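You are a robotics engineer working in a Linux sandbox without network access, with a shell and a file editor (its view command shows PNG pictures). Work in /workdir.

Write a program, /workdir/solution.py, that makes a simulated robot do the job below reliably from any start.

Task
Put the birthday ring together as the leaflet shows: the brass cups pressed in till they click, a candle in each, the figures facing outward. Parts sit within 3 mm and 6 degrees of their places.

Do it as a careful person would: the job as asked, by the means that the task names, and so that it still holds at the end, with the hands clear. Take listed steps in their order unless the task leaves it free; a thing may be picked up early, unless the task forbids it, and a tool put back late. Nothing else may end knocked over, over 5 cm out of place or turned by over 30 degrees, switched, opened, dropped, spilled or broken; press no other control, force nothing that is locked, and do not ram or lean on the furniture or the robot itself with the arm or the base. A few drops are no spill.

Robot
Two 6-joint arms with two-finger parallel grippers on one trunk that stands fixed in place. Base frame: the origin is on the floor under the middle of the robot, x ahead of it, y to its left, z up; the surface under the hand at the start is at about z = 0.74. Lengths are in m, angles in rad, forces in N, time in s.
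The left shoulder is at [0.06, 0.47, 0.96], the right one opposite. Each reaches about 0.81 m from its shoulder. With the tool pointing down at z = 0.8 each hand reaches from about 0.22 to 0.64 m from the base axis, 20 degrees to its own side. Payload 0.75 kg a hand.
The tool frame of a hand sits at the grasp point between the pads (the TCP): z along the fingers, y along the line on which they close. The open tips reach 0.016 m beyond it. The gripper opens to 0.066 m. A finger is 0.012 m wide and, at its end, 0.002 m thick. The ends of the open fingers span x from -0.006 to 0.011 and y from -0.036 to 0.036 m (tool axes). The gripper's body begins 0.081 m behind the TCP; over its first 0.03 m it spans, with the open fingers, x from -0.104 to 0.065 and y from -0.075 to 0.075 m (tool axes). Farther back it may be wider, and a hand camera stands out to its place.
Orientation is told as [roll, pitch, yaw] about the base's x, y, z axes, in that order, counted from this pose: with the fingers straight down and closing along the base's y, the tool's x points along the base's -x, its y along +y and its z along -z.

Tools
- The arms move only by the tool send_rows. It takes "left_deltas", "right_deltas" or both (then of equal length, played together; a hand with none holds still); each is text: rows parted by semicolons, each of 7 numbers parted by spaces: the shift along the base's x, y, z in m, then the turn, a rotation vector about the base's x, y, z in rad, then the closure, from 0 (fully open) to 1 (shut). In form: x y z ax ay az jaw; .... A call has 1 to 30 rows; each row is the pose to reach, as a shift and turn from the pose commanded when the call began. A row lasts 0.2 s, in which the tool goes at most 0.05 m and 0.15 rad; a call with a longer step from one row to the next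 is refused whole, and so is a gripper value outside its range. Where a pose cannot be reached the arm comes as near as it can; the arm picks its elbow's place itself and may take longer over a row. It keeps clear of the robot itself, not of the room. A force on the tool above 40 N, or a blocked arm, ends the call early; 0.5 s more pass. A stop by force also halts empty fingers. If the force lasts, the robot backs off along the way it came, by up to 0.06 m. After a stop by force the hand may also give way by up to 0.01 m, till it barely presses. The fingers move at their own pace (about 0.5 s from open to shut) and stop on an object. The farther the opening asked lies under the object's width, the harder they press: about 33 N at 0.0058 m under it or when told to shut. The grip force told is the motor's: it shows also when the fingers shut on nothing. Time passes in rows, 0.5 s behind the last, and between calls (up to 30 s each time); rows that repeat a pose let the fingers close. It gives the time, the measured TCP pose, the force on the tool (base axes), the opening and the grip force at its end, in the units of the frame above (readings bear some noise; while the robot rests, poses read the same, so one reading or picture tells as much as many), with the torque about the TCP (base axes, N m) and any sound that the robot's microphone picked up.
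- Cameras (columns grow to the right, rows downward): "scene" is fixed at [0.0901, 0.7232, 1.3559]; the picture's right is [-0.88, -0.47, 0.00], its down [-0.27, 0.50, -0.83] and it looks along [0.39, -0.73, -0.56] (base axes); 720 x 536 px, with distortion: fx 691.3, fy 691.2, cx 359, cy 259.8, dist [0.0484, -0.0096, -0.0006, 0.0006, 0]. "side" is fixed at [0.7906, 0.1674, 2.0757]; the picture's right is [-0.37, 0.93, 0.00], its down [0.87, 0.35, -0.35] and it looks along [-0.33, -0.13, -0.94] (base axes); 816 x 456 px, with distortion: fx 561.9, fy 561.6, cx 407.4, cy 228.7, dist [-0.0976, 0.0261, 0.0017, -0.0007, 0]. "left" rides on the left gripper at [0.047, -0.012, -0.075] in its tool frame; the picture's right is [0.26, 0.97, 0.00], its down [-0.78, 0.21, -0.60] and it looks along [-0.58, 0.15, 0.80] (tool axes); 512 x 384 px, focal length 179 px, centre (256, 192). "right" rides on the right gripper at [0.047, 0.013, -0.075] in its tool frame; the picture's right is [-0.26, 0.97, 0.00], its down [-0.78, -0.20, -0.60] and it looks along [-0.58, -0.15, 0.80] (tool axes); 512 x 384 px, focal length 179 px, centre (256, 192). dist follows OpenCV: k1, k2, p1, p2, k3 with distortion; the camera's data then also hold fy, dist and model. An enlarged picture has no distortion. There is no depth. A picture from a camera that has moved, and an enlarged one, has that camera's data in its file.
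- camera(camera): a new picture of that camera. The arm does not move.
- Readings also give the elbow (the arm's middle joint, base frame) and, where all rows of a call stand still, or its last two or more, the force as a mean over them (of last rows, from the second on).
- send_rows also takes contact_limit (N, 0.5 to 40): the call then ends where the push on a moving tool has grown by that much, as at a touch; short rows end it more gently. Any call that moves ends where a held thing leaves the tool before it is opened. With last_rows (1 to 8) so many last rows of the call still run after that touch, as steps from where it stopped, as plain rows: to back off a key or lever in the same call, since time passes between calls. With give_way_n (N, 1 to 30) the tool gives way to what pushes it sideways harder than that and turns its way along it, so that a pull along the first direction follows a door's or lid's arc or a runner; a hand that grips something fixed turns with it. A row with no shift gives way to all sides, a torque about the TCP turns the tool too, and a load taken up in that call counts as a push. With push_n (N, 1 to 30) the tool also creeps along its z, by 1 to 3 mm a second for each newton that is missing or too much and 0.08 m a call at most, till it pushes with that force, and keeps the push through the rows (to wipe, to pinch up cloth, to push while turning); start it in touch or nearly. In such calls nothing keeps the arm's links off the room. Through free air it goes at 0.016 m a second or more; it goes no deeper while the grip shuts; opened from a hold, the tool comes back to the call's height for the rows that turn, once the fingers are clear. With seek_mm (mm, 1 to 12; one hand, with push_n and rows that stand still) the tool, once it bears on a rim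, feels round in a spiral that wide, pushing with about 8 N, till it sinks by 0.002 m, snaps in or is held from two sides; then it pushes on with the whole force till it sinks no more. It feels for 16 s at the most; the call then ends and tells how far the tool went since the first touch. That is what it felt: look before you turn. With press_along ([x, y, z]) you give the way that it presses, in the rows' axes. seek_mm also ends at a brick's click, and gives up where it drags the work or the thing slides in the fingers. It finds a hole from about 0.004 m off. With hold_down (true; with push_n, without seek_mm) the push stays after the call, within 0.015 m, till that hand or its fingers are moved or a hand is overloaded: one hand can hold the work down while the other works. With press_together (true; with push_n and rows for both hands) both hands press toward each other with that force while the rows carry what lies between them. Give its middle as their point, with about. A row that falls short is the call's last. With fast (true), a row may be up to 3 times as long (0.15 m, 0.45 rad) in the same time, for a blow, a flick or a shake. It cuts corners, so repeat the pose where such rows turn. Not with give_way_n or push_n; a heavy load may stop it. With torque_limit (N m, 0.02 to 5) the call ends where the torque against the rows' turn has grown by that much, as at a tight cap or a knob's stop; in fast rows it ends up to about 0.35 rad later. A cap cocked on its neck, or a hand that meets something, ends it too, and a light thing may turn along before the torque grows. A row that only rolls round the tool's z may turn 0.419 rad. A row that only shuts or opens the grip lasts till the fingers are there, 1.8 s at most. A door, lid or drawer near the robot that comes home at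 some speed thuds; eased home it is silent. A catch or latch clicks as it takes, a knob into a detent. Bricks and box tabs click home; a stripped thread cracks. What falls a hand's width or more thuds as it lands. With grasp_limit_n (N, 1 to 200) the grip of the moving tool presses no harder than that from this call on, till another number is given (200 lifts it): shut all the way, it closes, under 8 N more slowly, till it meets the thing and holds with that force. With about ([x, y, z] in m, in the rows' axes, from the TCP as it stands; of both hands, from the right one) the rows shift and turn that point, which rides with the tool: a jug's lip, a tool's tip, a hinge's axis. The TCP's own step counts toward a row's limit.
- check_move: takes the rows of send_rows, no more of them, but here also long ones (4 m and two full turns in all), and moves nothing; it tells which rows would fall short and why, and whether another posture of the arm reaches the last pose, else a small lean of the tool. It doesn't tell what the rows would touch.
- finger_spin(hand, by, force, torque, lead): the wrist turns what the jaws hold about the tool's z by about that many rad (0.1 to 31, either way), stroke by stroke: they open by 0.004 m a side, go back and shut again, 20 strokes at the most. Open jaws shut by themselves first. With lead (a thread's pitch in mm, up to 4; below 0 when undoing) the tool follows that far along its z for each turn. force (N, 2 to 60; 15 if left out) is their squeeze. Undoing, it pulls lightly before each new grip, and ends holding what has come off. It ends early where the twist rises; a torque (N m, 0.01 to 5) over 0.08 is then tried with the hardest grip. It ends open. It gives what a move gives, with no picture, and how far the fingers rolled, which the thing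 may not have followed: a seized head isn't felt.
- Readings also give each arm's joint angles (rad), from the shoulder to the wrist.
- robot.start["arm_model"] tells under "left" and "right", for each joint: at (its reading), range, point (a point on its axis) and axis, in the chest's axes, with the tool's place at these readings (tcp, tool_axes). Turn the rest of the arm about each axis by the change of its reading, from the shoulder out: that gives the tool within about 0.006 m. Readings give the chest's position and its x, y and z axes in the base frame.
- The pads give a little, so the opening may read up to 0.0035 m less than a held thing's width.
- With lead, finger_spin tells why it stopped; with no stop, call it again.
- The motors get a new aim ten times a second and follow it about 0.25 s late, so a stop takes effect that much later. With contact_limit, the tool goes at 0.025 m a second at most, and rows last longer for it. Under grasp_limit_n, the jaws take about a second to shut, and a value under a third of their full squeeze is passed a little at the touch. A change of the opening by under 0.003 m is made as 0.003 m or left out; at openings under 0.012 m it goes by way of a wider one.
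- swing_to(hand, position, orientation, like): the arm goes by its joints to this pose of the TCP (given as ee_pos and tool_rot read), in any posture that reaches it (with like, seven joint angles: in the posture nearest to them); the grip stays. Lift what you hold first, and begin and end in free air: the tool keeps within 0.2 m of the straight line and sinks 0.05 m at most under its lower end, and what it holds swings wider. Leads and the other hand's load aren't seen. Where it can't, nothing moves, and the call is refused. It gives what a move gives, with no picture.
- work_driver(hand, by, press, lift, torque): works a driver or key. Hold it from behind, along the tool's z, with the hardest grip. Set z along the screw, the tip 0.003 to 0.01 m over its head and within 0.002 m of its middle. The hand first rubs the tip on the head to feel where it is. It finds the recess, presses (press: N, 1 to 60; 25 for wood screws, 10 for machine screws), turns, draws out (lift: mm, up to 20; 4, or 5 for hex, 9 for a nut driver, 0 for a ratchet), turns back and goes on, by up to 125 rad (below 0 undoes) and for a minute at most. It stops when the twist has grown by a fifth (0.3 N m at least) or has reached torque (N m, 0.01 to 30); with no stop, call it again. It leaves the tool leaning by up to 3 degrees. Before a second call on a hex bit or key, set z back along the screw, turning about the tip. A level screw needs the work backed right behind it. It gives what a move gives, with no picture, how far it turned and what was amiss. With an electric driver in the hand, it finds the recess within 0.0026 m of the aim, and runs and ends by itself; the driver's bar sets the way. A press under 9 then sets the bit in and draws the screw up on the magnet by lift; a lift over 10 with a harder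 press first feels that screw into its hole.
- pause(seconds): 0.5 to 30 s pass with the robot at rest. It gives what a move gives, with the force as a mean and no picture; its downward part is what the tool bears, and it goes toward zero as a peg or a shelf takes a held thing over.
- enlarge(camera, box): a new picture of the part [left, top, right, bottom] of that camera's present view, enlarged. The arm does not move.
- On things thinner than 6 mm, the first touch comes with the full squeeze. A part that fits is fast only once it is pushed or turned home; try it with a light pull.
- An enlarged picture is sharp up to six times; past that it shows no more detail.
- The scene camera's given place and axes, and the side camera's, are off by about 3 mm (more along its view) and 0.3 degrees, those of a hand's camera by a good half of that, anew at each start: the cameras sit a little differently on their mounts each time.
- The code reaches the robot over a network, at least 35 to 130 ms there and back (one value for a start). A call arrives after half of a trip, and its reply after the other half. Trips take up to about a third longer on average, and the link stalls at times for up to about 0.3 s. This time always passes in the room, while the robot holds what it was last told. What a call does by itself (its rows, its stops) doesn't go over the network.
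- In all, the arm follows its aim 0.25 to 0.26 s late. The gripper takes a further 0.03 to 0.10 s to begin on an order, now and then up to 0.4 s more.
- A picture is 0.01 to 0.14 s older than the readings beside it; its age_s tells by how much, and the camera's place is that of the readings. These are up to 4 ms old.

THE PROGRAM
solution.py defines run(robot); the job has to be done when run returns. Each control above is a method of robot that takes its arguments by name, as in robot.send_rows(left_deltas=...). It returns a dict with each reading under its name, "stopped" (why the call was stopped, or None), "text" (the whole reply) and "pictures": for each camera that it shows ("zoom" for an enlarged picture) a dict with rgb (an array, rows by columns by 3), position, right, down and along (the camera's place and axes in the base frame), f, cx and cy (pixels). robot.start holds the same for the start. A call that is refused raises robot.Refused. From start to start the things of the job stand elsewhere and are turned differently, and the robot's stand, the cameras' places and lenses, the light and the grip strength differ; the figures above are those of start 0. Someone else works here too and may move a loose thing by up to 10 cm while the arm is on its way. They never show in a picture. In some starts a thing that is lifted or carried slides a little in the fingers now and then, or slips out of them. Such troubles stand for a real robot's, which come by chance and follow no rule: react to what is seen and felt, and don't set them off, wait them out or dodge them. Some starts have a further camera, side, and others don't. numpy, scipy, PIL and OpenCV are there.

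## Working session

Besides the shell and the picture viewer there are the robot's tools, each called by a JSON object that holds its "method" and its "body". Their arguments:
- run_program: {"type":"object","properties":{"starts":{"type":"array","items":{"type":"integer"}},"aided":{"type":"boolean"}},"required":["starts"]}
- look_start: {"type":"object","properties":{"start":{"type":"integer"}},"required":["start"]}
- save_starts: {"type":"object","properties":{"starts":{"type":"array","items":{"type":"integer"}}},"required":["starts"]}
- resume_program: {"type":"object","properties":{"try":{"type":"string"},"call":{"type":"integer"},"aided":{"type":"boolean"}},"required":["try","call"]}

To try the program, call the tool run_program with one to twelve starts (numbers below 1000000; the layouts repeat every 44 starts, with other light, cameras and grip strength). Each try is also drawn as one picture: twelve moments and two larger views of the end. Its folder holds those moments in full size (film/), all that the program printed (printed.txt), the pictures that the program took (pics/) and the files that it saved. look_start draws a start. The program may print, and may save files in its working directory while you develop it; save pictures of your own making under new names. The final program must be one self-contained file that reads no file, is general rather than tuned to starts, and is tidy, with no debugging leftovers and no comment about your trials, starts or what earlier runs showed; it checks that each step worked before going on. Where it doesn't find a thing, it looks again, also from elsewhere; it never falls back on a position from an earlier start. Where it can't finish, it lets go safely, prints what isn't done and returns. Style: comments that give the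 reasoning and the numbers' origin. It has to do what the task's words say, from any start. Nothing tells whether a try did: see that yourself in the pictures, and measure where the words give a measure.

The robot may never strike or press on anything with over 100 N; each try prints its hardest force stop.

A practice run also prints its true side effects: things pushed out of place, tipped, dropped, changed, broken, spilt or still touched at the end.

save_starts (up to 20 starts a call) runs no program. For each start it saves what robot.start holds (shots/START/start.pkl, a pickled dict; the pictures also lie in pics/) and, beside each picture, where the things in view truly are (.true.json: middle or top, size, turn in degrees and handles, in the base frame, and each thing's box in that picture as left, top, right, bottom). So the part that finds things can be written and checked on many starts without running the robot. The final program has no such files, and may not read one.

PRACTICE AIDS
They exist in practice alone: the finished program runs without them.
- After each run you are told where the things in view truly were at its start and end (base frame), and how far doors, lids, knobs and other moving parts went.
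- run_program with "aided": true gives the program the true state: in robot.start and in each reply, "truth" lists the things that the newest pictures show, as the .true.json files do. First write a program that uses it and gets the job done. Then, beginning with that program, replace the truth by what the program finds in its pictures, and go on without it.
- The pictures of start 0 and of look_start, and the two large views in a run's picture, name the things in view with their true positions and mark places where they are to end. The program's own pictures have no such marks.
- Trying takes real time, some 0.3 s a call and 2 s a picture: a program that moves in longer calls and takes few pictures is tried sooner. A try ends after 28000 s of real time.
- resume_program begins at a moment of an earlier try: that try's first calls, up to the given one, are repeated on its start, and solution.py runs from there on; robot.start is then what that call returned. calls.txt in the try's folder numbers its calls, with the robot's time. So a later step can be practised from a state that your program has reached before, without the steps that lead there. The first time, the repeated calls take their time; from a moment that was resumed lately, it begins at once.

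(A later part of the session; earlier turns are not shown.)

```bash
cd /workdir; cat src/k_job.py
```

```text
from j_errand import *


# ---------------------------------------------------------------- the job

PATIENCE = 30                      # for one place: each move counts one, and three if it fails
SQUARE = 1.5 * MM                  # with the joints' other play, that keeps every part within 2.5 mm
SETBACKS = 25                      # after so many in all, more trying is likelier to do harm than good


class Place:
    """A place in the ring: the part that goes there, and its seat in the frame of the quarter that
    holds it. A place can be filled only after the one that it needs."""

    def __init__(self, kind, quarter=None, seat=None, needs=None):
        self.kind, self.quarter, self.seat, self.needs = kind, quarter, seat, needs or quarter
        self.thing, self.effort = None, 0

    def __str__(self):
        if self.kind in QUARTERS:
            return f"the {self.kind} quarter"
        return f"a {self.kind} in the {self.quarter.kind} quarter"

    @property
    def filled(self):
        return self.thing is not None and self.thing.seated

    @property
    def done(self):
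        return self.filled and (self.kind != "cup" or self.thing.clicked)

    def misfit(self, T, under):
        """How far a part at T is shifted and turned from its seat, with the quarter at under."""
        foot = pose(None, KNOB * (self.kind in QUARTERS))
        off = difference(T @ foot, under @ self.seat @ foot)
        yaw = {"cup": 0, "candle": 0, "flower": wrap(2 * off[5]) / 2, "heart": wrap(2 * off[5]) / 2}
        return norm(off[:3]), max(lean_of(T), abs(yaw.get(self.kind, off[5])))


def leaflet_places():
    """All places, in the order of the leaflet's steps."""
    quarters = [Place("blue")]
    for kind in QUARTERS[1:]:
        quarters.append(Place(kind, quarters[-1], NEXT_QUARTER))
    holes = [Place(kind, quarter, seat_in(hole, kind)) for quarter in quarters
             for hole, kind in enumerate(LEAFLET[quarter.kind])]
    cups = [hole for hole in holes if hole.kind == "cup"]
    candles = [Place("candle", cup.quarter, shifted(cup.seat, UP * (CUP_HEIGHT - DEPTH["candle"])), cup)
               for cup in cups]
    return quarters + cups + candles + [hole for kind in FIGURES for hole in holes if hole.kind == kind]


class Job:
    """Does whichever of the leaflet's steps comes first among those that are not done."""

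    def __init__(self, robot):
        self.world, self.places = World(robot), leaflet_places()
        self.site = self.errand = None
        self.force = 20.0          # what the last cup took
        self.shear = np.zeros(3)   # how far the ring was last seen out of square
        self.setbacks = 0

    def undone(self):
        return [place for place in self.places if not place.done]

    @property
    def ring(self):
        """The pose of the ring's centre: where its first quarter lies, or else as planned."""
        blue = self.places[0]
        return blue.thing.T @ pose(None, (0, -RING_RADIUS, 0)) if blue.filled else self.site

    def goal(self, place):
        if place.quarter is None:
            return quarter_places(self.ring)[0]
        return (place.quarter.thing.T if place.quarter.filled else self.goal(place.quarter)) @ place.seat

    def set_aside(self, thing, tight=False):
        goal = next(self.goal(place) for place in self.places if place.kind == thing.kind and not place.filled)
        move = plan_move(self.world, thing, goal, [*self.ring[:2, 3], 0.115, TABLE], tight)
        if move is None:
            return False
        errand = self.errand = Errand(self.world, thing, move)
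        if errand.approach():
            errand.pick()
            errand.put_down(move.end)
        return True

    def unblock(self, thing, goal):
        """Move the loose part away that keeps the hands from a thing or from its goal, if one does."""
        world = self.world
        others = [other for other in world.things if not other.seated and other is not thing and other.kind != "candle"]
        for T in (thing.T, goal):
            others.sort(key=lambda other: norm(other.T[:2, 3] - T[:2, 3]))
            if np.isinf(Stand(world, thing.kind, T, world.room(thing)).costs.min()):
                for count in range(1, 4):
                    if np.isfinite(Stand(world, thing.kind, T, world.room(thing, *others[:count])).costs.min()):
                        if any(self.set_aside(other) for other in others[:count][::-1]):
                            return True
        return False

    def step(self, place):
        """One pick and place toward filling a place."""
        world = self.world
        if place.filled:
            return self.press(place)
        blocking = in_the_way(world, self.ring) if place.kind in QUARTERS else []
        if any(self.set_aside(thing, tight) for tight in (False, True) for thing in blocking):
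            return
        goal = self.goal(place)
        loose = sorted((thing for thing in world.of_kind(place.kind) if not thing.seated),
                       key=lambda thing: norm(thing.T[:2, 3] - goal[:2, 3]))
        if not loose:
            place.effort += PATIENCE // 6
            raise Stuck(f"no {place.kind} is to be seen")
        if place.kind == "five":
            world.read_five(loose[0])
        # A part that is in its place already, as one that has dropped into it, is left there.
        off = difference(loose[0].T, goal) * [1, 1, 1, 0, 0, 0.05 * (place.kind in QUARTERS)]
        if norm(off) < 10 * MM and self.accept(place, loose[0]):
            return
        for thing in loose:
            move = plan_move(world, thing, goal)
            if move is not None:
                break
        else:
            if self.unblock(thing, goal):
                return
            move = plan_move(world, thing, goal, tight=True)
            if move is None:
                place.effort += PATIENCE // 6
                raise Stuck(f"no hand can bring the {thing} to its place")
        errand = self.errand = Errand(world, thing, move)
        if not errand.approach():
            return
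        errand.pick()
        errand.arm.clicked = False
        if not move.final or place.quarter is None:
            errand.put_down(move.end)
        elif place.kind == QUARTERS[-1]:
            errand.close_ring(place.quarter.thing, self.places[0].thing)
        elif place.kind in QUARTERS:
            errand.join(place.quarter.thing)
        else:
            errand.plug(place.quarter.thing, place.seat)
        thing.clicked = errand.arm.clicked
        if move.final and not self.accept(place, thing):
            raise Missing(thing, "does not sit right")

    def sits(self, place, thing, view):
        """Whether a picture shows a part in its seat. The joints and holes have half a millimetre
        of play, so a part that is not in lies far off; 4.5 mm covers the picture's error in depth."""
        try:
            under, T = self.world.measure(view, [place.quarter.thing, thing], 3 * MM)
        except Missing:
            return False
        shift, angle = place.misfit(T, under)
        return shift < (3 if place.kind in QUARTERS else 4.5) * MM and (angle < 4.5 * DEG or place.kind == "cup")

    def accept(self, place, thing):
        """Count a place as filled if a close picture shows the part in it."""
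        if place.quarter is not None:
            foot = apply(thing.T, KNOB * (place.kind in QUARTERS))
            outline = outline_of(thing.kind, thing.T)
            if place.kind in QUARTERS:
                outline = outline[norm(outline - foot) < 0.05]
            if not any(self.sits(place, thing, view) for view in self.world.close_looks(foot + UP * 0.02, outline)):
                return False
            if place.kind not in QUARTERS:
                thing.put(self.goal(place), place.quarter.thing)
        place.thing, thing.seated = thing, True
        if place is self.places[3]:
            thing.seated = self.closed()
        return thing.seated

    def closed(self):
        """Whether a look from above shows all four joints made. From there a knob in its socket
        shows up to 3 mm off, and one beside it 12 mm or more."""
        try:
            self.world.see_ring()
        except Missing:
            return False
        poses = [place.thing.T for place in self.places[:4]]
        return all(self.places[1].misfit(T, under)[0] < 6 * MM for under, T in zip(poses, poses[1:] + poses))

    def press(self, place):
        """Press a cup home by its rim with both fingertips, harder each time till it clicks."""
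        world, cup = self.world, place.thing
        for room in (pressing_room(world.room(cup)), world.room(cup)):
            stand = pressing_stand(world, cup.T, room)
            if np.isfinite(stand.costs.min()):
                break
        else:
            if self.unblock(cup, cup.T):
                return
            raise Stuck("no hand can press a cup home")
        move = Move(world, stand, stand, True)
        arm, tool = move.arm, move.start @ move.grip.T
        tip = lowest_tip(tool)
        world.use(arm)
        arm.jaw = 1 - 18 * MM / OPEN

        def on_rim(T, height):
            return shifted(tool, apply(T, UP * (CUP_HEIGHT + height)) - apply(tool, tip))

        for force in np.arange(self.force, 46, 6):
            world.travel(arm, on_rim(cup.T, 0.018))
            T, = world.measure(arm.close_view(outline_of("cup", cup.T), 0.03), [cup.base])
            arm.clicked = False
            if arm.dip(on_rim(T @ place.seat, 2 * MM), tip):
                arm.press(tip, force)
            arm.lift(0.018)
            if arm.clicked:
                cup.clicked, self.force = True, force
                return
        place.effort += PATIENCE // 3
        raise Trouble("a cup does not click home")

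    def square(self):
        """Whatever is put into the ring may push it out of square, by up to 5 mm, as its joints have play.
        The yellow quarter is then drawn back along its chord; once candles stand round it, by its figure."""
        if not self.places[3].filled:
            return
        world, across = self.world, self.places[2].thing
        handle = next((five for five in world.of_kind("five") if five.seated), across)
        for draws_left in range(4, -1, -1):
            if not self.closed():
                raise Missing(self.places[3].thing, "is not to be seen in both its joints")
            goal = quarter_places(self.ring)[2]
            self.shear = goal[:3, 0] * ((goal - across.T)[:3, 3] @ goal[:3, 0])
            stand = Stand(world, handle.kind, handle.T, world.room(handle))
            if norm(self.shear) < SQUARE or not draws_left or np.isinf(stand.costs.min()):
                return
            errand = self.errand = Errand(world, handle, Move(world, stand, stand, True))
            seat = handle.local
            if errand.approach():
                # A draw comes out a fifth too long on average, and scatters by a millimetre.
                errand.draw(0.8 * self.shear)
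                handle.local = seat
                across.T = shifted(across.T, self.shear)

    def look_over(self):
        """See that nothing has come loose; each part has to show in its seat from one side at least.
        Cups that have clicked are fast."""
        doubtful = [place for place in self.places[1:] if place.filled and place.kind != "cup"]
        for view in self.world.look_round(self.ring[:2, 3]) if doubtful else ():
            doubtful = [place for place in doubtful if not self.sits(place, place.thing, view)]
            if not doubtful:
                return
        if doubtful:
            raise Missing(doubtful[0].thing, "is not to be seen in its place")

    def review(self):
        """After a search: which of the quarters still lie joined, and on a site that will do.
        Once they carry something, they are not taken up again."""
        ring = self.world.ring
        if any(place.filled for place in self.places[4:]):
            return
        for place in self.places[1:4]:
            if place.filled:
                shift, _ = place.misfit(place.thing.T, place.quarter.thing.T)
                place.thing.seated = place.quarter.filled and shift < APART * 0.75
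        if ring and len(self.world.ring) == 1:
            ring[0].seated = norm(difference(self.ring, self.site) * [1, 1, 0, 0, 0, 0.1]) < APART

    def recover(self, trouble):
        """Get the hand clear, and look for what is not where it was thought to be. A part that has
        dropped or jammed may have knocked others, or met one, so then the whole table is searched."""
        world, troubles = self.world, [trouble]
        touched = self.errand is not None and self.errand.origin is not None
        for clear in (Errand.give_up, Errand.give_up, Errand.abandon, Errand.abandon):
            try:
                if self.errand:
                    clear(self.errand)
                self.errand = None
                lost = {trouble.thing for trouble in troubles if isinstance(trouble, Missing)} & {*world.things}
                found = [thing for thing in lost if world.find_again(thing)]
                if touched or len(found) < len(lost) or any(isinstance(trouble, Stuck) for trouble in troubles):
                    world.survey(sure=found)
                return self.review()
            except Trouble as again:
                troubles.append(again)
        raise troubles[-1]

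    def attempt(self, action, *arguments):
        """Whether an action went through; if not, all is made ready for another go."""
        self.errand = None
        try:
            action(*arguments)
            return True
        except Trouble as trouble:
            print(f"Looking again, since {trouble}.")
            self.recover(trouble)
        self.setbacks += 1
        if self.setbacks == SETBACKS:
            raise Trouble("too much has gone wrong")
        return False

    def next_place(self):
        return next((place for place in self.undone() if place.effort < PATIENCE
                     and (place.needs is None or place.needs.filled)), None)

    def prepare(self):
        self.world.begin()
        for _ in range(2):
            self.site = plan_ring(self.world)
            if self.site is not None:
                return
            self.world.survey()
        raise Trouble("there is no room for the ring")

    def build(self):
        """The ring is squared when it has been closed, and again when it is full."""
        for _ in range(3):
            while place := self.next_place():
                place.effort += 1 if self.attempt(self.step, place) else 3
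                if place is self.places[3]:
                    self.attempt(self.square)
            if self.attempt(self.square) and self.attempt(self.look_over):
                return
        raise Trouble("the ring does not pass the last look")

    def withdraw(self):
        if self.errand and self.errand.held is not None:
            self.errand.abandon()
        with contextlib.suppress(Trouble):
            self.world.use(None)


def run(robot):
    job = Job(robot)
    try:
        job.prepare()
        job.build()
    except (Trouble, robot.Refused) as trouble:
        print(f"Giving up, since {trouble}.")
    job.withdraw()
    for place in job.undone():
        print(f"Not done: {place}{', which has not clicked' * place.filled}.")
    if norm(job.shear) > 2.5 * MM:
        print(f"Not done: the ring lies {norm(job.shear) / MM:.0f} mm out of square.")
```

```bash
cd /workdir; cat src/i_plan.py src/g_room.py
```

```text
from h_world import *


# ---------------------------------------------------------------- planning

# What the leaflet shows in each quarter's two holes: first the one near its knob.
LEAFLET = {"blue": ("cup", "flower"), "green": ("cup", "cup"), "yellow": ("five", "cup"),
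           "red": ("cup", "heart")}
MOVE_COST = 6.0                    # of one more pick and place, on the scale of the grips' costs


def quarter_places(ring):
    return [ring @ pose(rot_z(i * np.pi / 2)) @ pose(None, (0, RING_RADIUS, 0)) for i in range(4)]


def seat_in(hole, kind):
    """The pose of a cup or figure in a quarter's hole; a figure's front faces outward."""
    return pose(rot_z(np.pi + (22.5 if hole else -22.5) * DEG), HOLES[hole] - UP * DEPTH[kind])


def gap_between(a, b):
    """The least distance between two sets of upright cylinders."""
    return (norm(a[:, None, :2] - b[:, :2]) - a[:, None, 2] - b[:, 2]).min()


class Stand:
    """A pose at which a part rests, with what each grip costs each arm there."""

    def __init__(self, world, kind, T, room, extra=0.0, skew=0.0):
        self.kind, self.T, self.skew = kind, T, skew
        costs, self.poses = zip(*(grip_costs(arm, kind, T, room, skew) for arm in world.arms))
        self.costs = np.array(costs) + np.array([grip.cost for grip in GRIPS[kind]]) / 2 + extra

    def to(self, other):
        return (self.costs + other.costs).min()


def picking_stands(world, thing, room):
    """The stands of a loose part. One that is hard to get at can be taken askew and set down nearer:
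    each degree of skew brings a leaning hand's wrist up to 3 mm closer to its shoulder."""
    straight = Stand(world, thing.kind, thing.T, room)
    extras = {skew: MOVE_COST * (0.7 + (skew / 20) ** 2) for skew in (5, -5, 9, -9, 14, -14, 25, -25)}
    return [straight] + [Stand(world, thing.kind, thing.T, room, extra, skew * DEG)
                         for skew, extra in extras.items() if straight.costs.min() > extra + 2]


def pressing_room(room):
    """To press, the soft arm aims up to 5 cm lower still, and that too has to clear the deck."""
    return Room(base=room, deck=DECK[1] + 0.05)


def pressing_stand(world, T, room):
    """What it costs to press on a cup in each of its grips' poses; a leaning wrist gives way."""
    return Stand(world, "cup", T, room, np.array([(grip.lean / 8) ** 2 for grip in GRIPS["cup"]]))


class Move:
    """The best single pick and place between two stands."""

    def __init__(self, world, start, end, final):
        i, j = np.unravel_index((start.costs + end.costs).argmin(), start.costs.shape)
        self.arm, self.grip, self.final = world.arms[i], GRIPS[start.kind][j], final
        self.start, self.end, self.skew = start.poses[i][j], end.poses[i][j], start.skew


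def spare_places(world, thing, keep_out):
    """Poses on bare table, well apart from all else, at which a part can be put down for a while.
    One that is far out has some next to it as well, since a steep hand does not reach far in."""
    kind = thing.kind
    rests = resting_poses(kind)
    rests = rests[:1] if thing.T[2, 2] > 0.9 else [T for T in rests if T[2, 2] > -0.9]
    others = [columns(*part) for part in world.known(thing)] + [keep_out] * (keep_out is not None)
    table = world.table.among(np.vstack(others))
    cells = world.table.cells[::5, ::5].reshape(-1, 2)
    cells = cells[(world.table.room_at(cells) > 25 * MM) & (cells[:, 0] > DECK[0] + 0.05)]
    reach = np.array([norm(cells - arm.shoulder[:2]) for arm in world.arms])
    far = min(norm(thing.T[:2, 3] - arm.shoulder[:2]) for arm in world.arms)
    inner = reach.min(0) < 0.6
    keep = inner | (reach.min(0) < far - 0.02) & (norm(cells - thing.T[:2, 3]) < 0.1)
    cells, reach, inner = cells[keep], reach[:, keep], inner[keep]
    places = []
    for rest in rests:
        is_round = kind in ("cup", "candle") and rest[2, 2] > 0.9
        if kind == "candle" and is_round:
            continue               # a candle is too slender to be left standing on the table
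        for yaw in [0] if is_round else np.arange(0, 360, 45) * DEG:
            T = pose(rot_z(yaw)) @ rest
            shape = columns(kind, T)[::3 if kind in QUARTERS or T[2, 2] < 0.9 else 1]
            gap = (table.room_at(cells[:, None] + shape[:, :2]) - shape[:, 2]).min(1)
            # Room to work in counts most, then being near the part and in reach of both arms.
            cost = ((0.025 / np.maximum(gap, 1e-6)) ** 2 + 2 * norm(cells - thing.T[:2, 3])
                    + 10 * np.maximum(reach - 0.54, 0).sum(0))
            cost[gap < 12 * MM] = np.inf
            for choice in [~inner] + [inner] * (10 if is_round else 3):
                if np.isfinite(cost[choice].min(initial=np.inf)):
                    best = cells[choice][cost[choice].argmin()]
                    places.append(shifted(T, np.r_[best, 0]))
                    cost[choice & (norm(cells - best) < 0.07)] = np.inf
    return places


def plan_move(world, thing, goal, keep_out=None, tight=False):
    """The first move on the cheapest way to the goal, or None. With a cylinder to keep out of, the
    move is to a spare place outside it. In a tight pick the fingers may brush the part's neighbours."""
    aside = keep_out is not None
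    room = world.room(thing)
    starts = picking_stands(world, thing, room.tightened() if tight else room)
    end = Stand(world, thing.kind, goal, room)

    def last(stand):
        # A cup that was taken lying may sit askew in the fingers. The table forgives that; a hole does not.
        return np.inf if thing.kind == "cup" and lean_of(stand.T) > 10 * DEG else stand.to(end)

    direct = np.inf if aside else last(starts[0])
    if direct < 2 * MOVE_COST:
        return Move(world, starts[0], end, True)
    stands = [Stand(world, thing.kind, T, room) for T in spare_places(world, thing, keep_out)]
    # A part set aside has only to be out of the way, so a goal that is blocked now does not count.
    left = np.array([min(last(stand), 50 if aside else np.inf) for stand in stands])
    between = np.array([[a.to(b) for b in stands] for a in stands]) + MOVE_COST
    for _ in range(2 if stands else 0):
        left = np.minimum(left, (between + left).min(1))
    total = np.array([[start.to(stand) for stand in stands] for start in starts]) + MOVE_COST + left
    if total.min(initial=np.inf) < direct:
        i, j = np.unravel_index(total.argmin(), total.shape)
        return Move(world, starts[i], stands[j], False)
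    return Move(world, starts[0], end, True) if np.isfinite(direct) else None


def in_the_way(world, ring):
    """The loose parts that lie where the ring, or a quarter that comes before them, is to go."""
    places = [columns(kind, T)[::2] for kind, T in zip(QUARTERS, quarter_places(ring))]
    joined = len(world.ring)
    blocking = []
    for thing in world.things:
        shape = columns(thing.kind, thing.T)
        if thing.kind in QUARTERS:
            gaps = [gap_between(shape[::2], place) for place in places[joined:QUARTERS.index(thing.kind)]]
        else:
            gaps = norm(shape[:, :2] - ring[:2, 3]) - shape[:, 2] - 104 * MM
        if not thing.seated and min(gaps, default=1.0) < 12 * MM:
            blocking.append(thing)
    return blocking


def plan_ring(world):
    """Where to build the ring: on bare table, in easy reach, with few parts to clear away first."""
    cells = world.table.cells[::4, ::4].reshape(-1, 2)
    cells = cells[(world.table.room_at(cells) > 0.118) & (cells[:, 0] > DECK[0] + 0.13)]
    # Cups, candles and figures are set best with the hand upright, which it is to 0.55 m out.
    far = np.array([norm(cells - arm.shoulder[:2]) + RING_RADIUS for arm in world.arms])
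    candles = np.mean([thing.T[:3, 3] for thing in world.of_kind("candle")], 0)
    nearer = np.argmin([norm(candles - arm.shoulder) for arm in world.arms])
    effort = (np.maximum(far[nearer] - 0.55, 0) / 0.03) ** 2 + (np.maximum(far[1 - nearer] - 0.62, 0) / 0.04) ** 2
    rough = []
    for i in np.argsort(effort)[:120]:
        for yaw in np.arange(0, 360, 30) * DEG:
            ring = flat(*cells[i], yaw)
            rough.append((effort[i] + MOVE_COST * len(in_the_way(world, ring)), ring))
    rough.sort(key=lambda item: item[0])
    chosen = []
    for cost, ring in rough:
        if len(chosen) < 24 and all(norm(difference(ring, other) * [30, 30, 0, 0, 0, 2]) > 1 for _, other in chosen):
            chosen.append((cost, ring))
    starts = {thing: Stand(world, thing.kind, thing.T, world.room(thing))
              for thing in world.of_kind(*QUARTERS, *FIGURES)}
    room = pressing_room(world.fixed)

    def exact(cost, ring):
        places = dict(zip(QUARTERS, quarter_places(ring)))
        for kind, held in LEAFLET.items():
            for hole in np.flatnonzero(np.array(held) == "cup"):
                cost += min(pressing_stand(world, places[kind] @ seat_in(hole, "cup"), room).costs.min(), 20)
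        for thing, start in starts.items():
            goal = places.get(thing.kind)
            for kind, held in LEAFLET.items():
                if thing.kind in held:
                    goal = places[kind] @ seat_in(held.index(thing.kind), thing.kind)
            end = Stand(world, thing.kind, goal, world.fixed)
            cost += min(start.to(end), min(start.costs.min(), 20) + end.costs.min() + 1.5 * MOVE_COST)
        return cost

    return min(chosen, key=lambda item: exact(*item))[1] if chosen else None
from f_table import *


# ---------------------------------------------------------------- room for the hands

MARGINS = np.array([1.5, 3, 5, 8, 12, 18]) * MM
# Front edge and top of the slab on which the arms stand. The top is taken 10 mm too high, since
# a sinking hand aims that far under itself and the robot will not aim into its own body.
DECK = (0.177, 0.843)
# The gripper's body as boxes in the right tool's frame (mm), measured in pictures of it: the
# fingers' rail, the camera, the second camera's case and the wrist.
BODY = [((-28, 28), (-75, 75), (-106, -81)), ((20, 65), (2, 24), (-88, -64)),
        ((-110, -25), (-22, 22), (-142, -95)), ((-30, 30), (-25, 25), (-200, -106))]


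def spaced(low, high, step=8.0):
    return np.linspace(low, high, int(np.ceil((high - low) / step)) + 1)


def box_points(*spans):
    """Points on the faces of a box, closer together than a candle is thick."""
    points = np.stack(np.meshgrid(*(spaced(*span) for span in spans)), -1).reshape(-1, 3)
    return points[((points == points.min(0)) | (points == points.max(0))).any(1)]


BODY_POINTS = np.vstack([box_points(*box) for box in BODY]) * MM


def finger_points(width):
    points = []
    for z in spaced(FINGER[0, 0], FINGER[-1, 0], 5.5):
        x0, x1, y0, y1 = (np.interp(z, FINGER[:, 0], column) for column in FINGER.T[1:])
        points.append(box_points((x0, x1), (y0, y1), (z, z)) * MM + [0, width / 2, 0])
    return np.vstack(points + [p * [1, -1, 1] for p in points])


def hand_points(arm, width):
    return np.vstack([finger_points(width), BODY_POINTS * [1, arm.side, 1]])


def part_points(kind):
    return np.vstack([corners(kind)[::2], CORES[kind]])


class Room:
    """Heights of all that stands on the table, one map for each margin by which it is grown.

    Everything counts as solid down to the table, so a pose that is clear can be reached from above.
    """

    ORIGIN, SHAPE, PIXEL = np.array([0.0, -0.75]), (640, 1000), 1.5 * MM

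    def __init__(self, cylinders=np.zeros((0, 4)), base=None, deck=DECK[1]):
        self.maps = np.zeros((len(MARGINS), *self.SHAPE), np.float32)
        cylinders = cylinders[np.argsort(cylinders[:, 3])]
        centres = np.rint((cylinders[:, :2] - self.ORIGIN) / self.PIXEL * 8).astype(int).tolist()
        for heights, margin in zip(self.maps, MARGINS):
            for (row, column), (_, _, radius, top) in zip(centres, cylinders):
                cv2.circle(heights, (column, row), int((radius + margin) / self.PIXEL * 8),
                           top + margin, -1, shift=3)
            rows = int((DECK[0] + margin) / self.PIXEL) + 1
            heights[:rows] = np.maximum(heights[:rows], deck + margin)
        if base is not None:
            np.maximum(self.maps, base.maps, out=self.maps)

    def tightened(self):
        """The room with 3 mm off every side of every thing, which is about what the maps overstate."""
        room = Room()
        room.maps = ndimage.grey_erosion(self.maps, (1, 5, 5))
        return room

    def clearance(self, points):
        """The widest margin that a set of points keeps, for each of several sets; 0 if none."""
        cells = np.rint((points[..., :2] - self.ORIGIN) / self.PIXEL).astype(int)
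        rows, cols = np.moveaxis(np.clip(cells, 0, np.array(self.SHAPE) - 1), -1, 0)
        clear = [(points[..., 2] > heights[rows, cols]).all(-1) for heights in self.maps]
        return np.r_[0, MARGINS][np.sum(clear, 0)]


def fixed_room(table):
    """The room that the racks, other people's things, the leaflet and the robot's deck leave."""
    cylinders = [table.columns]
    if table.leaflet is not None:
        u, v = np.meshgrid(spaced(-LEAFLET_SIZE[0] / 2, LEAFLET_SIZE[0] / 2, 4 * MM),
                           spaced(0, LEAFLET_SIZE[1], 8 * MM))
        face = apply(table.leaflet, np.c_[u.ravel(), v.ravel(), np.zeros(u.size)])
        cylinders.append(np.insert(face, 2, 3 * MM, axis=1))
    return Room(np.vstack(cylinders))


# ---------------------------------------------------------------- grips

PINCH = np.array([2.5, 0.0, 8.0]) * MM     # where the pads press, in the tool frame


class Grip:
    """A way to hold a part: the tool's pose in the part's frame, with the width that it pinches."""

    def __init__(self, point, yaw, lean, width, cost=0.0, back=0.0):
        R = rot_z(yaw) @ rot_y(lean * DEG) @ DOWN
        self.T = pose(R, np.asarray(point) * MM - R @ PINCH - R[:, 2] * back * MM)
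        self.width, self.lean = width * MM, lean
        # A leaning hand hides more of the work, and its errors grow.
        self.cost = cost + (min(abs(lean), 70) / 20) ** 2

    def opening(self, skew=0.0):
        """7 mm to spare on each side, and more for the ends of a part that stands askew."""
        return min(self.width + (14 + 42 * abs(np.sin(skew))) * MM, OPEN)

    def tool(self, T, skew=0.0):
        """The tool's poses for a part at the poses T, turned by skew about the upright through the pinch."""
        tools = T @ self.T
        turned = pose(rot_z(skew)) @ tools
        turned[..., :3, 3] += ((tools - turned) @ np.r_[PINCH, 1])[..., :3]
        return turned


def grips_of(kind):
    """Grips lean only about the line on which the fingers close, so the pads stay flat on the part."""
    leans = (0, 8, -8, 16, -16, 24, -24, 32, -32, 40, -40)
    if kind in QUARTERS:
        return [Grip((82 * np.sin(at * DEG), 82 * np.cos(at * DEG) - 82, 11.5), yaw - at * DEG, lean, 44,
                     (at / 25) ** 2)
                for at in (0, 14, -14, 28, -28) for yaw in (0, np.pi) for lean in leans + (48, -48)]
    # The steep grips take a part that lies on its side. Up to 54 degrees they can also set it on
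    # its foot; the others only move it to where those reach it.
    steep = tuple(side * lean for lean in (45, 54, 72, 90, 108, 126) for side in (1, -1))
    if kind == "cup":
        return ([Grip((0, 0, 24), 0, lean, 25) for lean in leans]
                + [Grip((0, 0, 23), 0, lean, 25) for lean in steep + (135, -135)])
    if kind == "candle":
        return ([Grip((0, 0, 55), 0, lean, 12) for lean in leans]
                + [Grip((0, 0, 50), 0, lean, 12, back=6) for lean in steep])
    yaws = (0, np.pi) if kind == "five" else (0,)
    height, widest, across = {"five": (48, 36, 25), "flower": (42, 35.6, 39), "heart": (36, 37.5, 42)}[kind]
    return ([Grip((0, 0, height), yaw, lean, 12) for yaw in yaws for lean in leans + (48, -48)]
            + [Grip((0, 0, widest), yaw + np.pi / 2, lean, across, 3, back=5)
               for yaw in yaws for lean in steep + (0, 20, -20, 35, -35)])


GRIPS = {kind: grips_of(kind) for kind in COUNTS}


def twins(kind, T):
    """The poses in which a part looks as it does at T."""
    if kind in QUARTERS or kind == "five":
        return T[None]
    # Round parts are counted from a level y axis, along which fingers can close on a lying one.
    first = np.arctan2(-T[2, 1], -T[2, 0]) if kind not in FIGURES and abs(T[2, 2]) < 0.9 else 0.0
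    angles = first + np.arange(0, 360, 180 if kind in FIGURES else 15) * DEG
    return np.array([T @ pose(rot_z(angle)) for angle in angles])


def grip_costs(arm, kind, T, room, skew=0.0):
    """For each grip of a part at T, what it costs this arm (inf: impossible) and the part's pose."""
    poses = twins(kind, T)
    costs, chosen = np.full(len(GRIPS[kind]), np.inf), [T] * len(GRIPS[kind])
    shapes = {}
    for i, grip in enumerate(GRIPS[kind]):
        tools, opening = grip.tool(poses, skew), grip.opening(skew)
        raised = tools + pose(None, UP * 0.05) - np.eye(4)
        index = np.flatnonzero((np.abs(tools[:, 2, 1]) < 0.35) & (tools[:, 2, 2] < -np.cos(56 * DEG)))
        index = index[arm.reaches(tools[index], 0.03) & arm.reaches(raised[index], -0.06)]
        # Taken askew, a part 12 mm deep is held by two corners. As those come in line, it rolls out.
        cornered = abs(skew) / np.arctan(12 * MM / grip.width)
        if len(index) == 0 or cornered > 1:
            continue
        if opening not in shapes:
            shapes[opening] = hand_points(arm, opening)
        points = apply(tools[index], shapes[opening])
        heights = points[..., 2] - TABLE
        clearance = room.clearance(points) * (heights.min(1) > -MM) * (heights[:, -len(BODY_POINTS):].min(1) > 6 * MM)
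        q = arm.joints(tools[index])
        # Clearance counts most; then an elbow neither stretched nor folded, a straight wrist and level fingers.
        cost = ((9 * MM / np.maximum(clearance, 1e-6)) ** 2 + (np.maximum(1.15 - q[:, 2], 0) / 0.2) ** 2
                + (np.maximum(EASY_ELBOW - q[:, 2], 0) / 0.05) ** 2 + (np.maximum(q[:, 2] - 2.1, 0) / 0.3) ** 2
                + 0.5 * q[:, 3] ** 2 + 0.3 * (q[:, 5] / 2) ** 2 + (tools[index, 2, 1] / 0.1) ** 2 + 20 * cornered ** 2)
        if clearance.max() > 0:
            costs[i], chosen[i] = cost.min(), poses[index[cost.argmin()]]
    return costs, chosen
```

View /workdir/runs/061_start684/film.png

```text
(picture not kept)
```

```bash
cd /workdir; cat tools/stub.sh; cat tools/dev.py; cat /tmp/w/far3.py; cat runs/061_start684/calls.txt | awk 'NR%8==0' | head -50
```

```text
#!/bin/bash
# stub.sh [RUN CALL [MOST_CALLS]] : dev harness as solution.py
if [ -n "$1" ]; then a=", '/workdir/runs/$1/j$2.pkl', $2"; fi
if [ -n "$3" ]; then a="$a, $3"; fi
printf "import sys; sys.path[:0]=['/workdir/tools']\nimport dev\ndef run(robot): dev.main(robot$a)\n" > /workdir/solution.py
# dev harness: logs and overlays round the real modules
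import sys,pickle,os,time,traceback; sys.path[:0]=['/workdir/src','/workdir/tools']
import k_job, j_errand, h_world, i_plan, d_arm, c_vision
from k_job import *
from dbg import overlay
np.set_printoptions(precision=1,suppress=True,linewidth=200)
F=open('log.txt','a'); ROBOT=[None]; N=[0]; JOB=[None]
def log(*a): print(*a,file=F,flush=True)
def mm(v): return np.array(v)*1000
class Spy:
    USUAL=('time','left_','right_','chest','stops so far','right joints allow','left joints allow')
    def __init__(s,r): s.r=r; s.n=0; s.t=0
    seen=[]; tcp=[np.zeros(3)]
    def truth(s,r):
        t=r.get('truth') or []
        if isinstance(t,dict): t=t.get('things',[])
        tcp=s.tcp=[np.array(r[h+'_ee_pos']) for h in('left','right') if h+'_ee_pos' in r] or s.tcp
        for x in t:
            c=np.array(x['centre']); n=x['name']
            if any(n==m and norm(c-d)<0.006 for m,d in s.seen): continue
            job=JOB[0]; e=job and job.errand
            if e and e.held is not None and min(norm(c-p) for p in tcp)<0.08: continue
            s.seen.append((n,c))
            if job and job.world.table is not None:
                near=min([norm(apply(th.T,CORES[th.kind].mean(0))[:2]-c[:2]) for th in job.world.things if th.kind in n.split() or (th.kind in QUARTERS and 'quarter' in n)],default=1)
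                if near>0.015: log('MOVED',s.n,n,c.round(3).tolist(),'tilt',x.get('tilt'),'from belief %.0f mm'%(near*1000))
    def __getattr__(s,k):
        f=getattr(s.r,k)
        if not callable(f) or k=='Refused': return f
        def g(**kw):
            if s.n>=s.most: raise Enough()
            r=f(**kw); s.n+=1; s.t=r.get('time',s.t)
            s.truth(r)
            if k not in('camera','enlarge'):
                for l in r['text'].split('\n'):
                    if not l.startswith(s.USUAL): log('    >>',s.n,k,l[:200])
            return r
        return g
def shot(view,items,tag=''):
    N[0]+=1; cv2.imwrite(f'o{N[0]:03d}{tag}.jpg',overlay(view,items)[...,::-1]); return N[0]
def save(job,name):
    w=job.world; r=w.arms[0].robot; fx=w.fixed; w.fixed=None; rs=[a.reply for a in w.arms]; e=job.errand; job.errand=None
    for a in w.arms: a.robot=None; a.reply=None
    pickle.dump(job,open(name,'wb')); w.fixed=fx; job.errand=e
    for a,x in zip(w.arms,rs): a.robot=r; a.reply=x
def restore(robot,path):
    job=pickle.load(open(path,'rb')); w=job.world; w.fixed=fixed_room(w.table); w.first_table=getattr(w,'first_table',w.table)
    for a in w.arms: a.robot=robot; a.read(robot.start)
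    return job
def wrap_(cls,name,before=None,after=None):
    f=getattr(cls,name)
    def g(self,*a,**k):
        c=before(self,*a,**k) if before else None
        r=f(self,*a,**k)
        if after: after(self,r,c,*a,**k)
        return r
    setattr(cls,name,g)
LAST=[None]
def fit_(views,bodies,*a,**k):
    if LAST[0]==(id(views[0]),ROBOT[0].n,tuple(b.kind for b in bodies)):
        H=c_vision.fit(views,bodies,*a,**k); sc=min(b.score for b in bodies)
        if sc>LAST[1]+.05: LAST[1]=sc; log('     refit',f'o{shot(views[0],bodies,bodies[-1].kind)}',*[f'{b.kind} {b.score:.2f}/{b.count} {mm(difference(b.T,T))}' for b,T in zip(bodies,LAST[2])])
        return H
    T0=[b.T.copy() for b in bodies]; v=views[0]
    rec=pickle.dumps(dict(raw=cv2.imencode('.jpg',v.raw,[1,96])[1],hidden=cv2.imencode('.png',v.hidden)[1],T=v.T,f=v.f,centre=v.centre,white=v.arm.white,bodies=bodies,args=a,tool=v.tool,arm=v.arm.name))
    H=c_vision.fit(views,bodies,*a,**k)
    LAST[:]=[(id(v),ROBOT[0].n,tuple(b.kind for b in bodies)) if bodies[0].kind!='five' or a[0] is not None or not a[1] else None,min(b.score for b in bodies),T0]
    n=shot(views[0],bodies,bodies[-1].kind); open(f'v{n:03d}.pkl','wb').write(rec)
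    log('   fit',f'o{n}',*[f'{b.kind} {b.score:.2f}/{b.count} {mm(difference(b.T,T))}' for b,T in zip(bodies,T0)]); return H
h_world.fit=j_errand.fit=k_job.fit=fit_
def things(w): return '; '.join(f"{t.kind} {t.T[0,3]:.3f},{t.T[1,3]:.3f}"+(f" y{yaw_of(t.T)/DEG:.0f}" if t.kind not in('cup','candle') else '')+(' LYING' if t.T[2,2]<.9 else '') for t in w.things if not t.seated)
_find=h_world.find
def find_(views,kind,*a,**k):
    r=_find(views,kind,*a,**k); log('   find',kind,len(views),*[f"[{c*100:.0f} {b.score*100:.0f} {b.T[0,3]:.3f},{b.T[1,3]:.3f},{b.T[2,3]:.3f} t{lean_of(b.T)/DEG:.0f}]" for b,c in sorted(r,key=lambda x:-x[1]*x[0].score)[:a[0]+2]]); return r
h_world.find=find_
def step0(job,place):
    n=ROBOT[0].n; save(job,f'j{n}.pkl'); log(f'STEP call {n} t {ROBOT[0].t:.0f}',place,'ring',mm(job.ring[:2,3]),round(yaw_of(job.ring)/DEG),'rss',resource.getrusage(0).ru_maxrss>>10)
import resource
wrap_(Job,'step',step0)
wrap_(World,'survey',None,lambda w,*a,**k:log('SURVEY',things(w)))
wrap_(World,'find_again',lambda w,t:log('FIND AGAIN',t,'call',ROBOT[0].n))
wrap_(Errand,'approach',lambda e:log('  pick',e.kind,e.arm.name,'lean',e.grip.lean,'w',mm(e.grip.width),'final',e.move.final,'SKEW %.0f'%(e.move.skew/DEG)*bool(e.move.skew),mm(e.move.start[:2,3]),'->',mm(e.move.end[:2,3]),'elbow %.2f %.2f'%tuple(e.arm.joints(T@e.grip.T)[2] for T in (e.move.start,e.move.end)),'LYING'*int(e.move.start[2,2]<.9)),lambda e,r,c:r or log('  replan'))
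wrap_(Errand,'pick',None,lambda e,r,c:log('  picked w',mm(e.arm.width).round(1),'held off',mm(difference(e.held,inverse(e.grip.T)))))
def dip1(a,r,c,T,p,span=0,height=0): d=difference(a.T@pose(None,p),T@pose(None,p)); log('   dip',ROBOT[0].n-c,'calls',mm(d),'F',a.reply[a.name+'_ft_force'])
wrap_(Arm,'dip',lambda *a,**k:ROBOT[0].n,dip1)
wrap_(Arm,'sink',lambda a,d:(ROBOT[0].n,a.T),lambda a,r,c,d:log('   sink',ROBOT[0].n-c[0],'calls, to seat',round((d-.004)*1000,1),'went',mm(difference(a.T,c[1])),'F',a.reply[a.name+'_ft_force']))
wrap_(Arm,'press',lambda a,p,f:a.T@pose(None,p),lambda a,r,c,p,f:log('   press',f,'clicked',a.clicked,mm(difference(a.T@pose(None,p),c))))
wrap_(Errand,'give_up',lambda e:log('GIVE UP holds',e.holds(),'w',mm(e.arm.width)))
wrap_(Place,'misfit',None,lambda p,r,c,*a:log('  misfit',p,'%.1f mm %.1f deg'%(r[0]*1000,r[1]/DEG)))
wrap_(Job,'look_over',lambda j:(save(j,f'j{ROBOT[0].n}.pkl'),log('LOOK OVER call',ROBOT[0].n)))
P=open('plays.txt','a')
def play1(a,r,c,aims): print(ROBOT[0].n,a.name[0],sys._getframe(2).f_code.co_name,len(aims),'q',mm(a.q).round().astype(int),'aim-q',mm(a.aim-a.q).round().astype(int),'tcp',mm(a.T[:3,3]),'F',a.reply[a.name+'_ft_force'],'w',mm(a.width),file=P,flush=True)
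wrap_(Arm,'play',None,play1)
wrap_(Arm,'dip',lambda a,T,p,span=0,height=0:print('DIP to q',mm(a.joints(T)).round().astype(int),'tcp',mm(T[:3,3]),file=P))
def swing1(a,r,c,q):
    if c[1] and np.abs(a.q-c[0]).max()>0.021: log('   DRIFT',ROBOT[0].n,a.name,mm(a.q-c[0]))
wrap_(Arm,'swing',lambda a,q:(a.q,q is a.aim),swing1)
import builtins
def print_(*a): log('PRINT',*a); None
k_job.print=print_
class Enough(BaseException): pass
def main(robot,resume=None,call=0,most=10**6):
    robot=ROBOT[0]=Spy(robot); robot.n=call; robot.most=call+most; t0=time.process_time()
    job=JOB[0]=restore(robot,resume) if resume else Job(robot)
    try:
        if not resume: job.prepare()
        job.build()
    except Trouble as t: print_('GIVING UP '+str(t))
    except Enough: return
    except Exception: log(traceback.format_exc()); print('CRASH')
    job.withdraw()
    save(job,'end.pkl'); log('END',robot.n,'t',robot.t,'cpu',round(time.process_time()-t0),[str(p) for p in job.undone()]); print('undone',len(job.undone()))
# ring squareness
from t_round import errs
def ring1(w,r,c): log('  RING call',ROBOT[0].n,errs([q.T for k in QUARTERS for q in w.of_kind(k)]))
wrap_(World,'see_ring',None,ring1)
def grasp1(e,r,c): e.gr=e.arm.T
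wrap_(Errand,'grasp',None,grasp1)
wrap_(Errand,'draw',lambda e,s:log('  DRAW',e.kind,mm(s)),None)
wrap_(Errand,'open_up',lambda e,*a:log('   let go, moved since grasp',mm(difference(e.arm.T,e.gr))) if hasattr(e,'gr') and norm(e.arm.T[:3,3]-e.gr[:3,3])<.015 else None)
wrap_(Job,'square',lambda j:j.places[3].filled and (save(j,f'j{ROBOT[0].n}.pkl'),log('SQUARE call',ROBOT[0].n)))
def each_step():
    wrap_(Job,'step',None,lambda j,r,c,p:j.world.see_ring() if j.places[3].filled and p not in (j.places[3],j.places[-1]) else None)
def end_looks():
    def more(j,r,c):
        w=j.world; ring=w.ring
        for _,arm in zip(range(3),w.look_from(j.ring[:3,3],0.27)):
            v=[arm.close_view(outline_of(q.kind,q.T),6*MM) for q in ring]
            try: w.measure(v[0],ring,more=v[1:]); log('  END RING',errs([q.T for k in QUARTERS for q in w.of_kind(k)]))
            except Trouble as t: log('  END RING',t)
    wrap_(Job,'look_over',None,more)
def more_closings(count):
    left=[count]; f=Job.step; acc=Job.accept
    def step(job,place):
        f(job,place)
        if place is job.places[3] and place.filled and left[0]:
            left[0]-=1; place.thing.seated=False; job.skip=True; place.effort=0; log('REDO CLOSING')
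    def accept(job,place,thing):
        if getattr(job,'skip',False): job.skip=False; return False
        return acc(job,place,thing)
    Job.step=step; Job.accept=accept
import sys,pickle,glob,re
sys.path[:0]=['/workdir/src','/workdir/tools']
from k_job import *
np.set_printoptions(precision=2,suppress=True,linewidth=200)
for run,kind in [('059_start%d'%s,k) for s,k in ((362,'heart'),(318,'heart'),(406,'heart'),(350,'five'),(394,'five'),(438,'five'))]:
    L=open(f'/workdir/runs/{run}/log.txt').read()
    m=re.search(r'STEP call (\d+) t \d+ a %s in.*\n(?:.*\n)*?  (pick %s .*)'%(kind,kind),L)
    job=pickle.load(open(f'/workdir/runs/{run}/j{m.group(1)}.pkl','rb')); w=job.world; w.fixed=fixed_room(w.table)
    th=w.of_kind(kind)[0]; print(run); arm=w.arms[0]; room=w.room(th)
    widest,across={"five": (36, 25), "heart": (37.5, 42)}[kind]
    for lean in (54,60,66):
      out=[]
      for sg in (1,-1):
        for skew in (0,-7):
            best=None
            for yaw in (0,np.pi):
                g=Grip((0,0,widest),yaw+np.pi/2,sg*lean,across,3,back=5); T=g.tool(th.T[None],skew*DEG)[0]; q=arm.joints(T)
                pts=apply(T,hand_points(arm,g.opening(skew*DEG)))
                if best is None or q[2]>best[0][2]: best=(q,room.clearance(pts),pts[-len(BODY_POINTS):,2].min()-TABLE,T[2,0])
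            out.append('%s s%d el %.2f p %.2f sh %.2f cl %2.0f h %3.0f'%('cam_dn' if best[3]<0 else 'cam_up',skew,best[0][2],best[0][4],best[0][1],best[1]*1e3,best[2]*1e3))
      print('  ',lean,' | '.join(out))
8 14.4 s enlarge
16 26.5 s send_rows
24 37.4 s send_rows
32 46.8 s enlarge
40 61.3 s enlarge
48 74.5 s send_rows
56 84.5 s enlarge
64 97.6 s send_rows
72 140.5 s enlarge
80 149.8 s enlarge
88 167.5 s send_rows
96 179.0 s send_rows
104 198.9 s send_rows
112 213.8 s enlarge
120 227.4 s enlarge
128 249.6 s enlarge
136 261.8 s send_rows
144 272.0 s enlarge
152 286.3 s send_rows
160 301.5 s send_rows
168 310.2 s enlarge
176 320.2 s enlarge
184 367.0 s send_rows
192 378.6 s enlarge
200 389.1 s send_rows
208 399.8 s enlarge
216 413.3 s enlarge
224 426.5 s send_rows
232 436.5 s enlarge
240 447.1 s enlarge
248 496.6 s send_rows
256 504.6 s enlarge
264 518.9 s send_rows
272 529.2 s enlarge
280 543.7 s enlarge
288 555.9 s send_rows
296 566.7 s send_rows
304 576.2 s enlarge
312 621.1 s enlarge
320 633.5 s enlarge
328 643.4 s enlarge
336 661.7 s send_rows
344 673.3 s enlarge
352 682.2 s enlarge
360 695.9 s send_rows
368 739.1 s enlarge
376 750.6 s enlarge
384 761.3 s enlarge
392 771.9 s enlarge
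400 790.9 s send_rows
```

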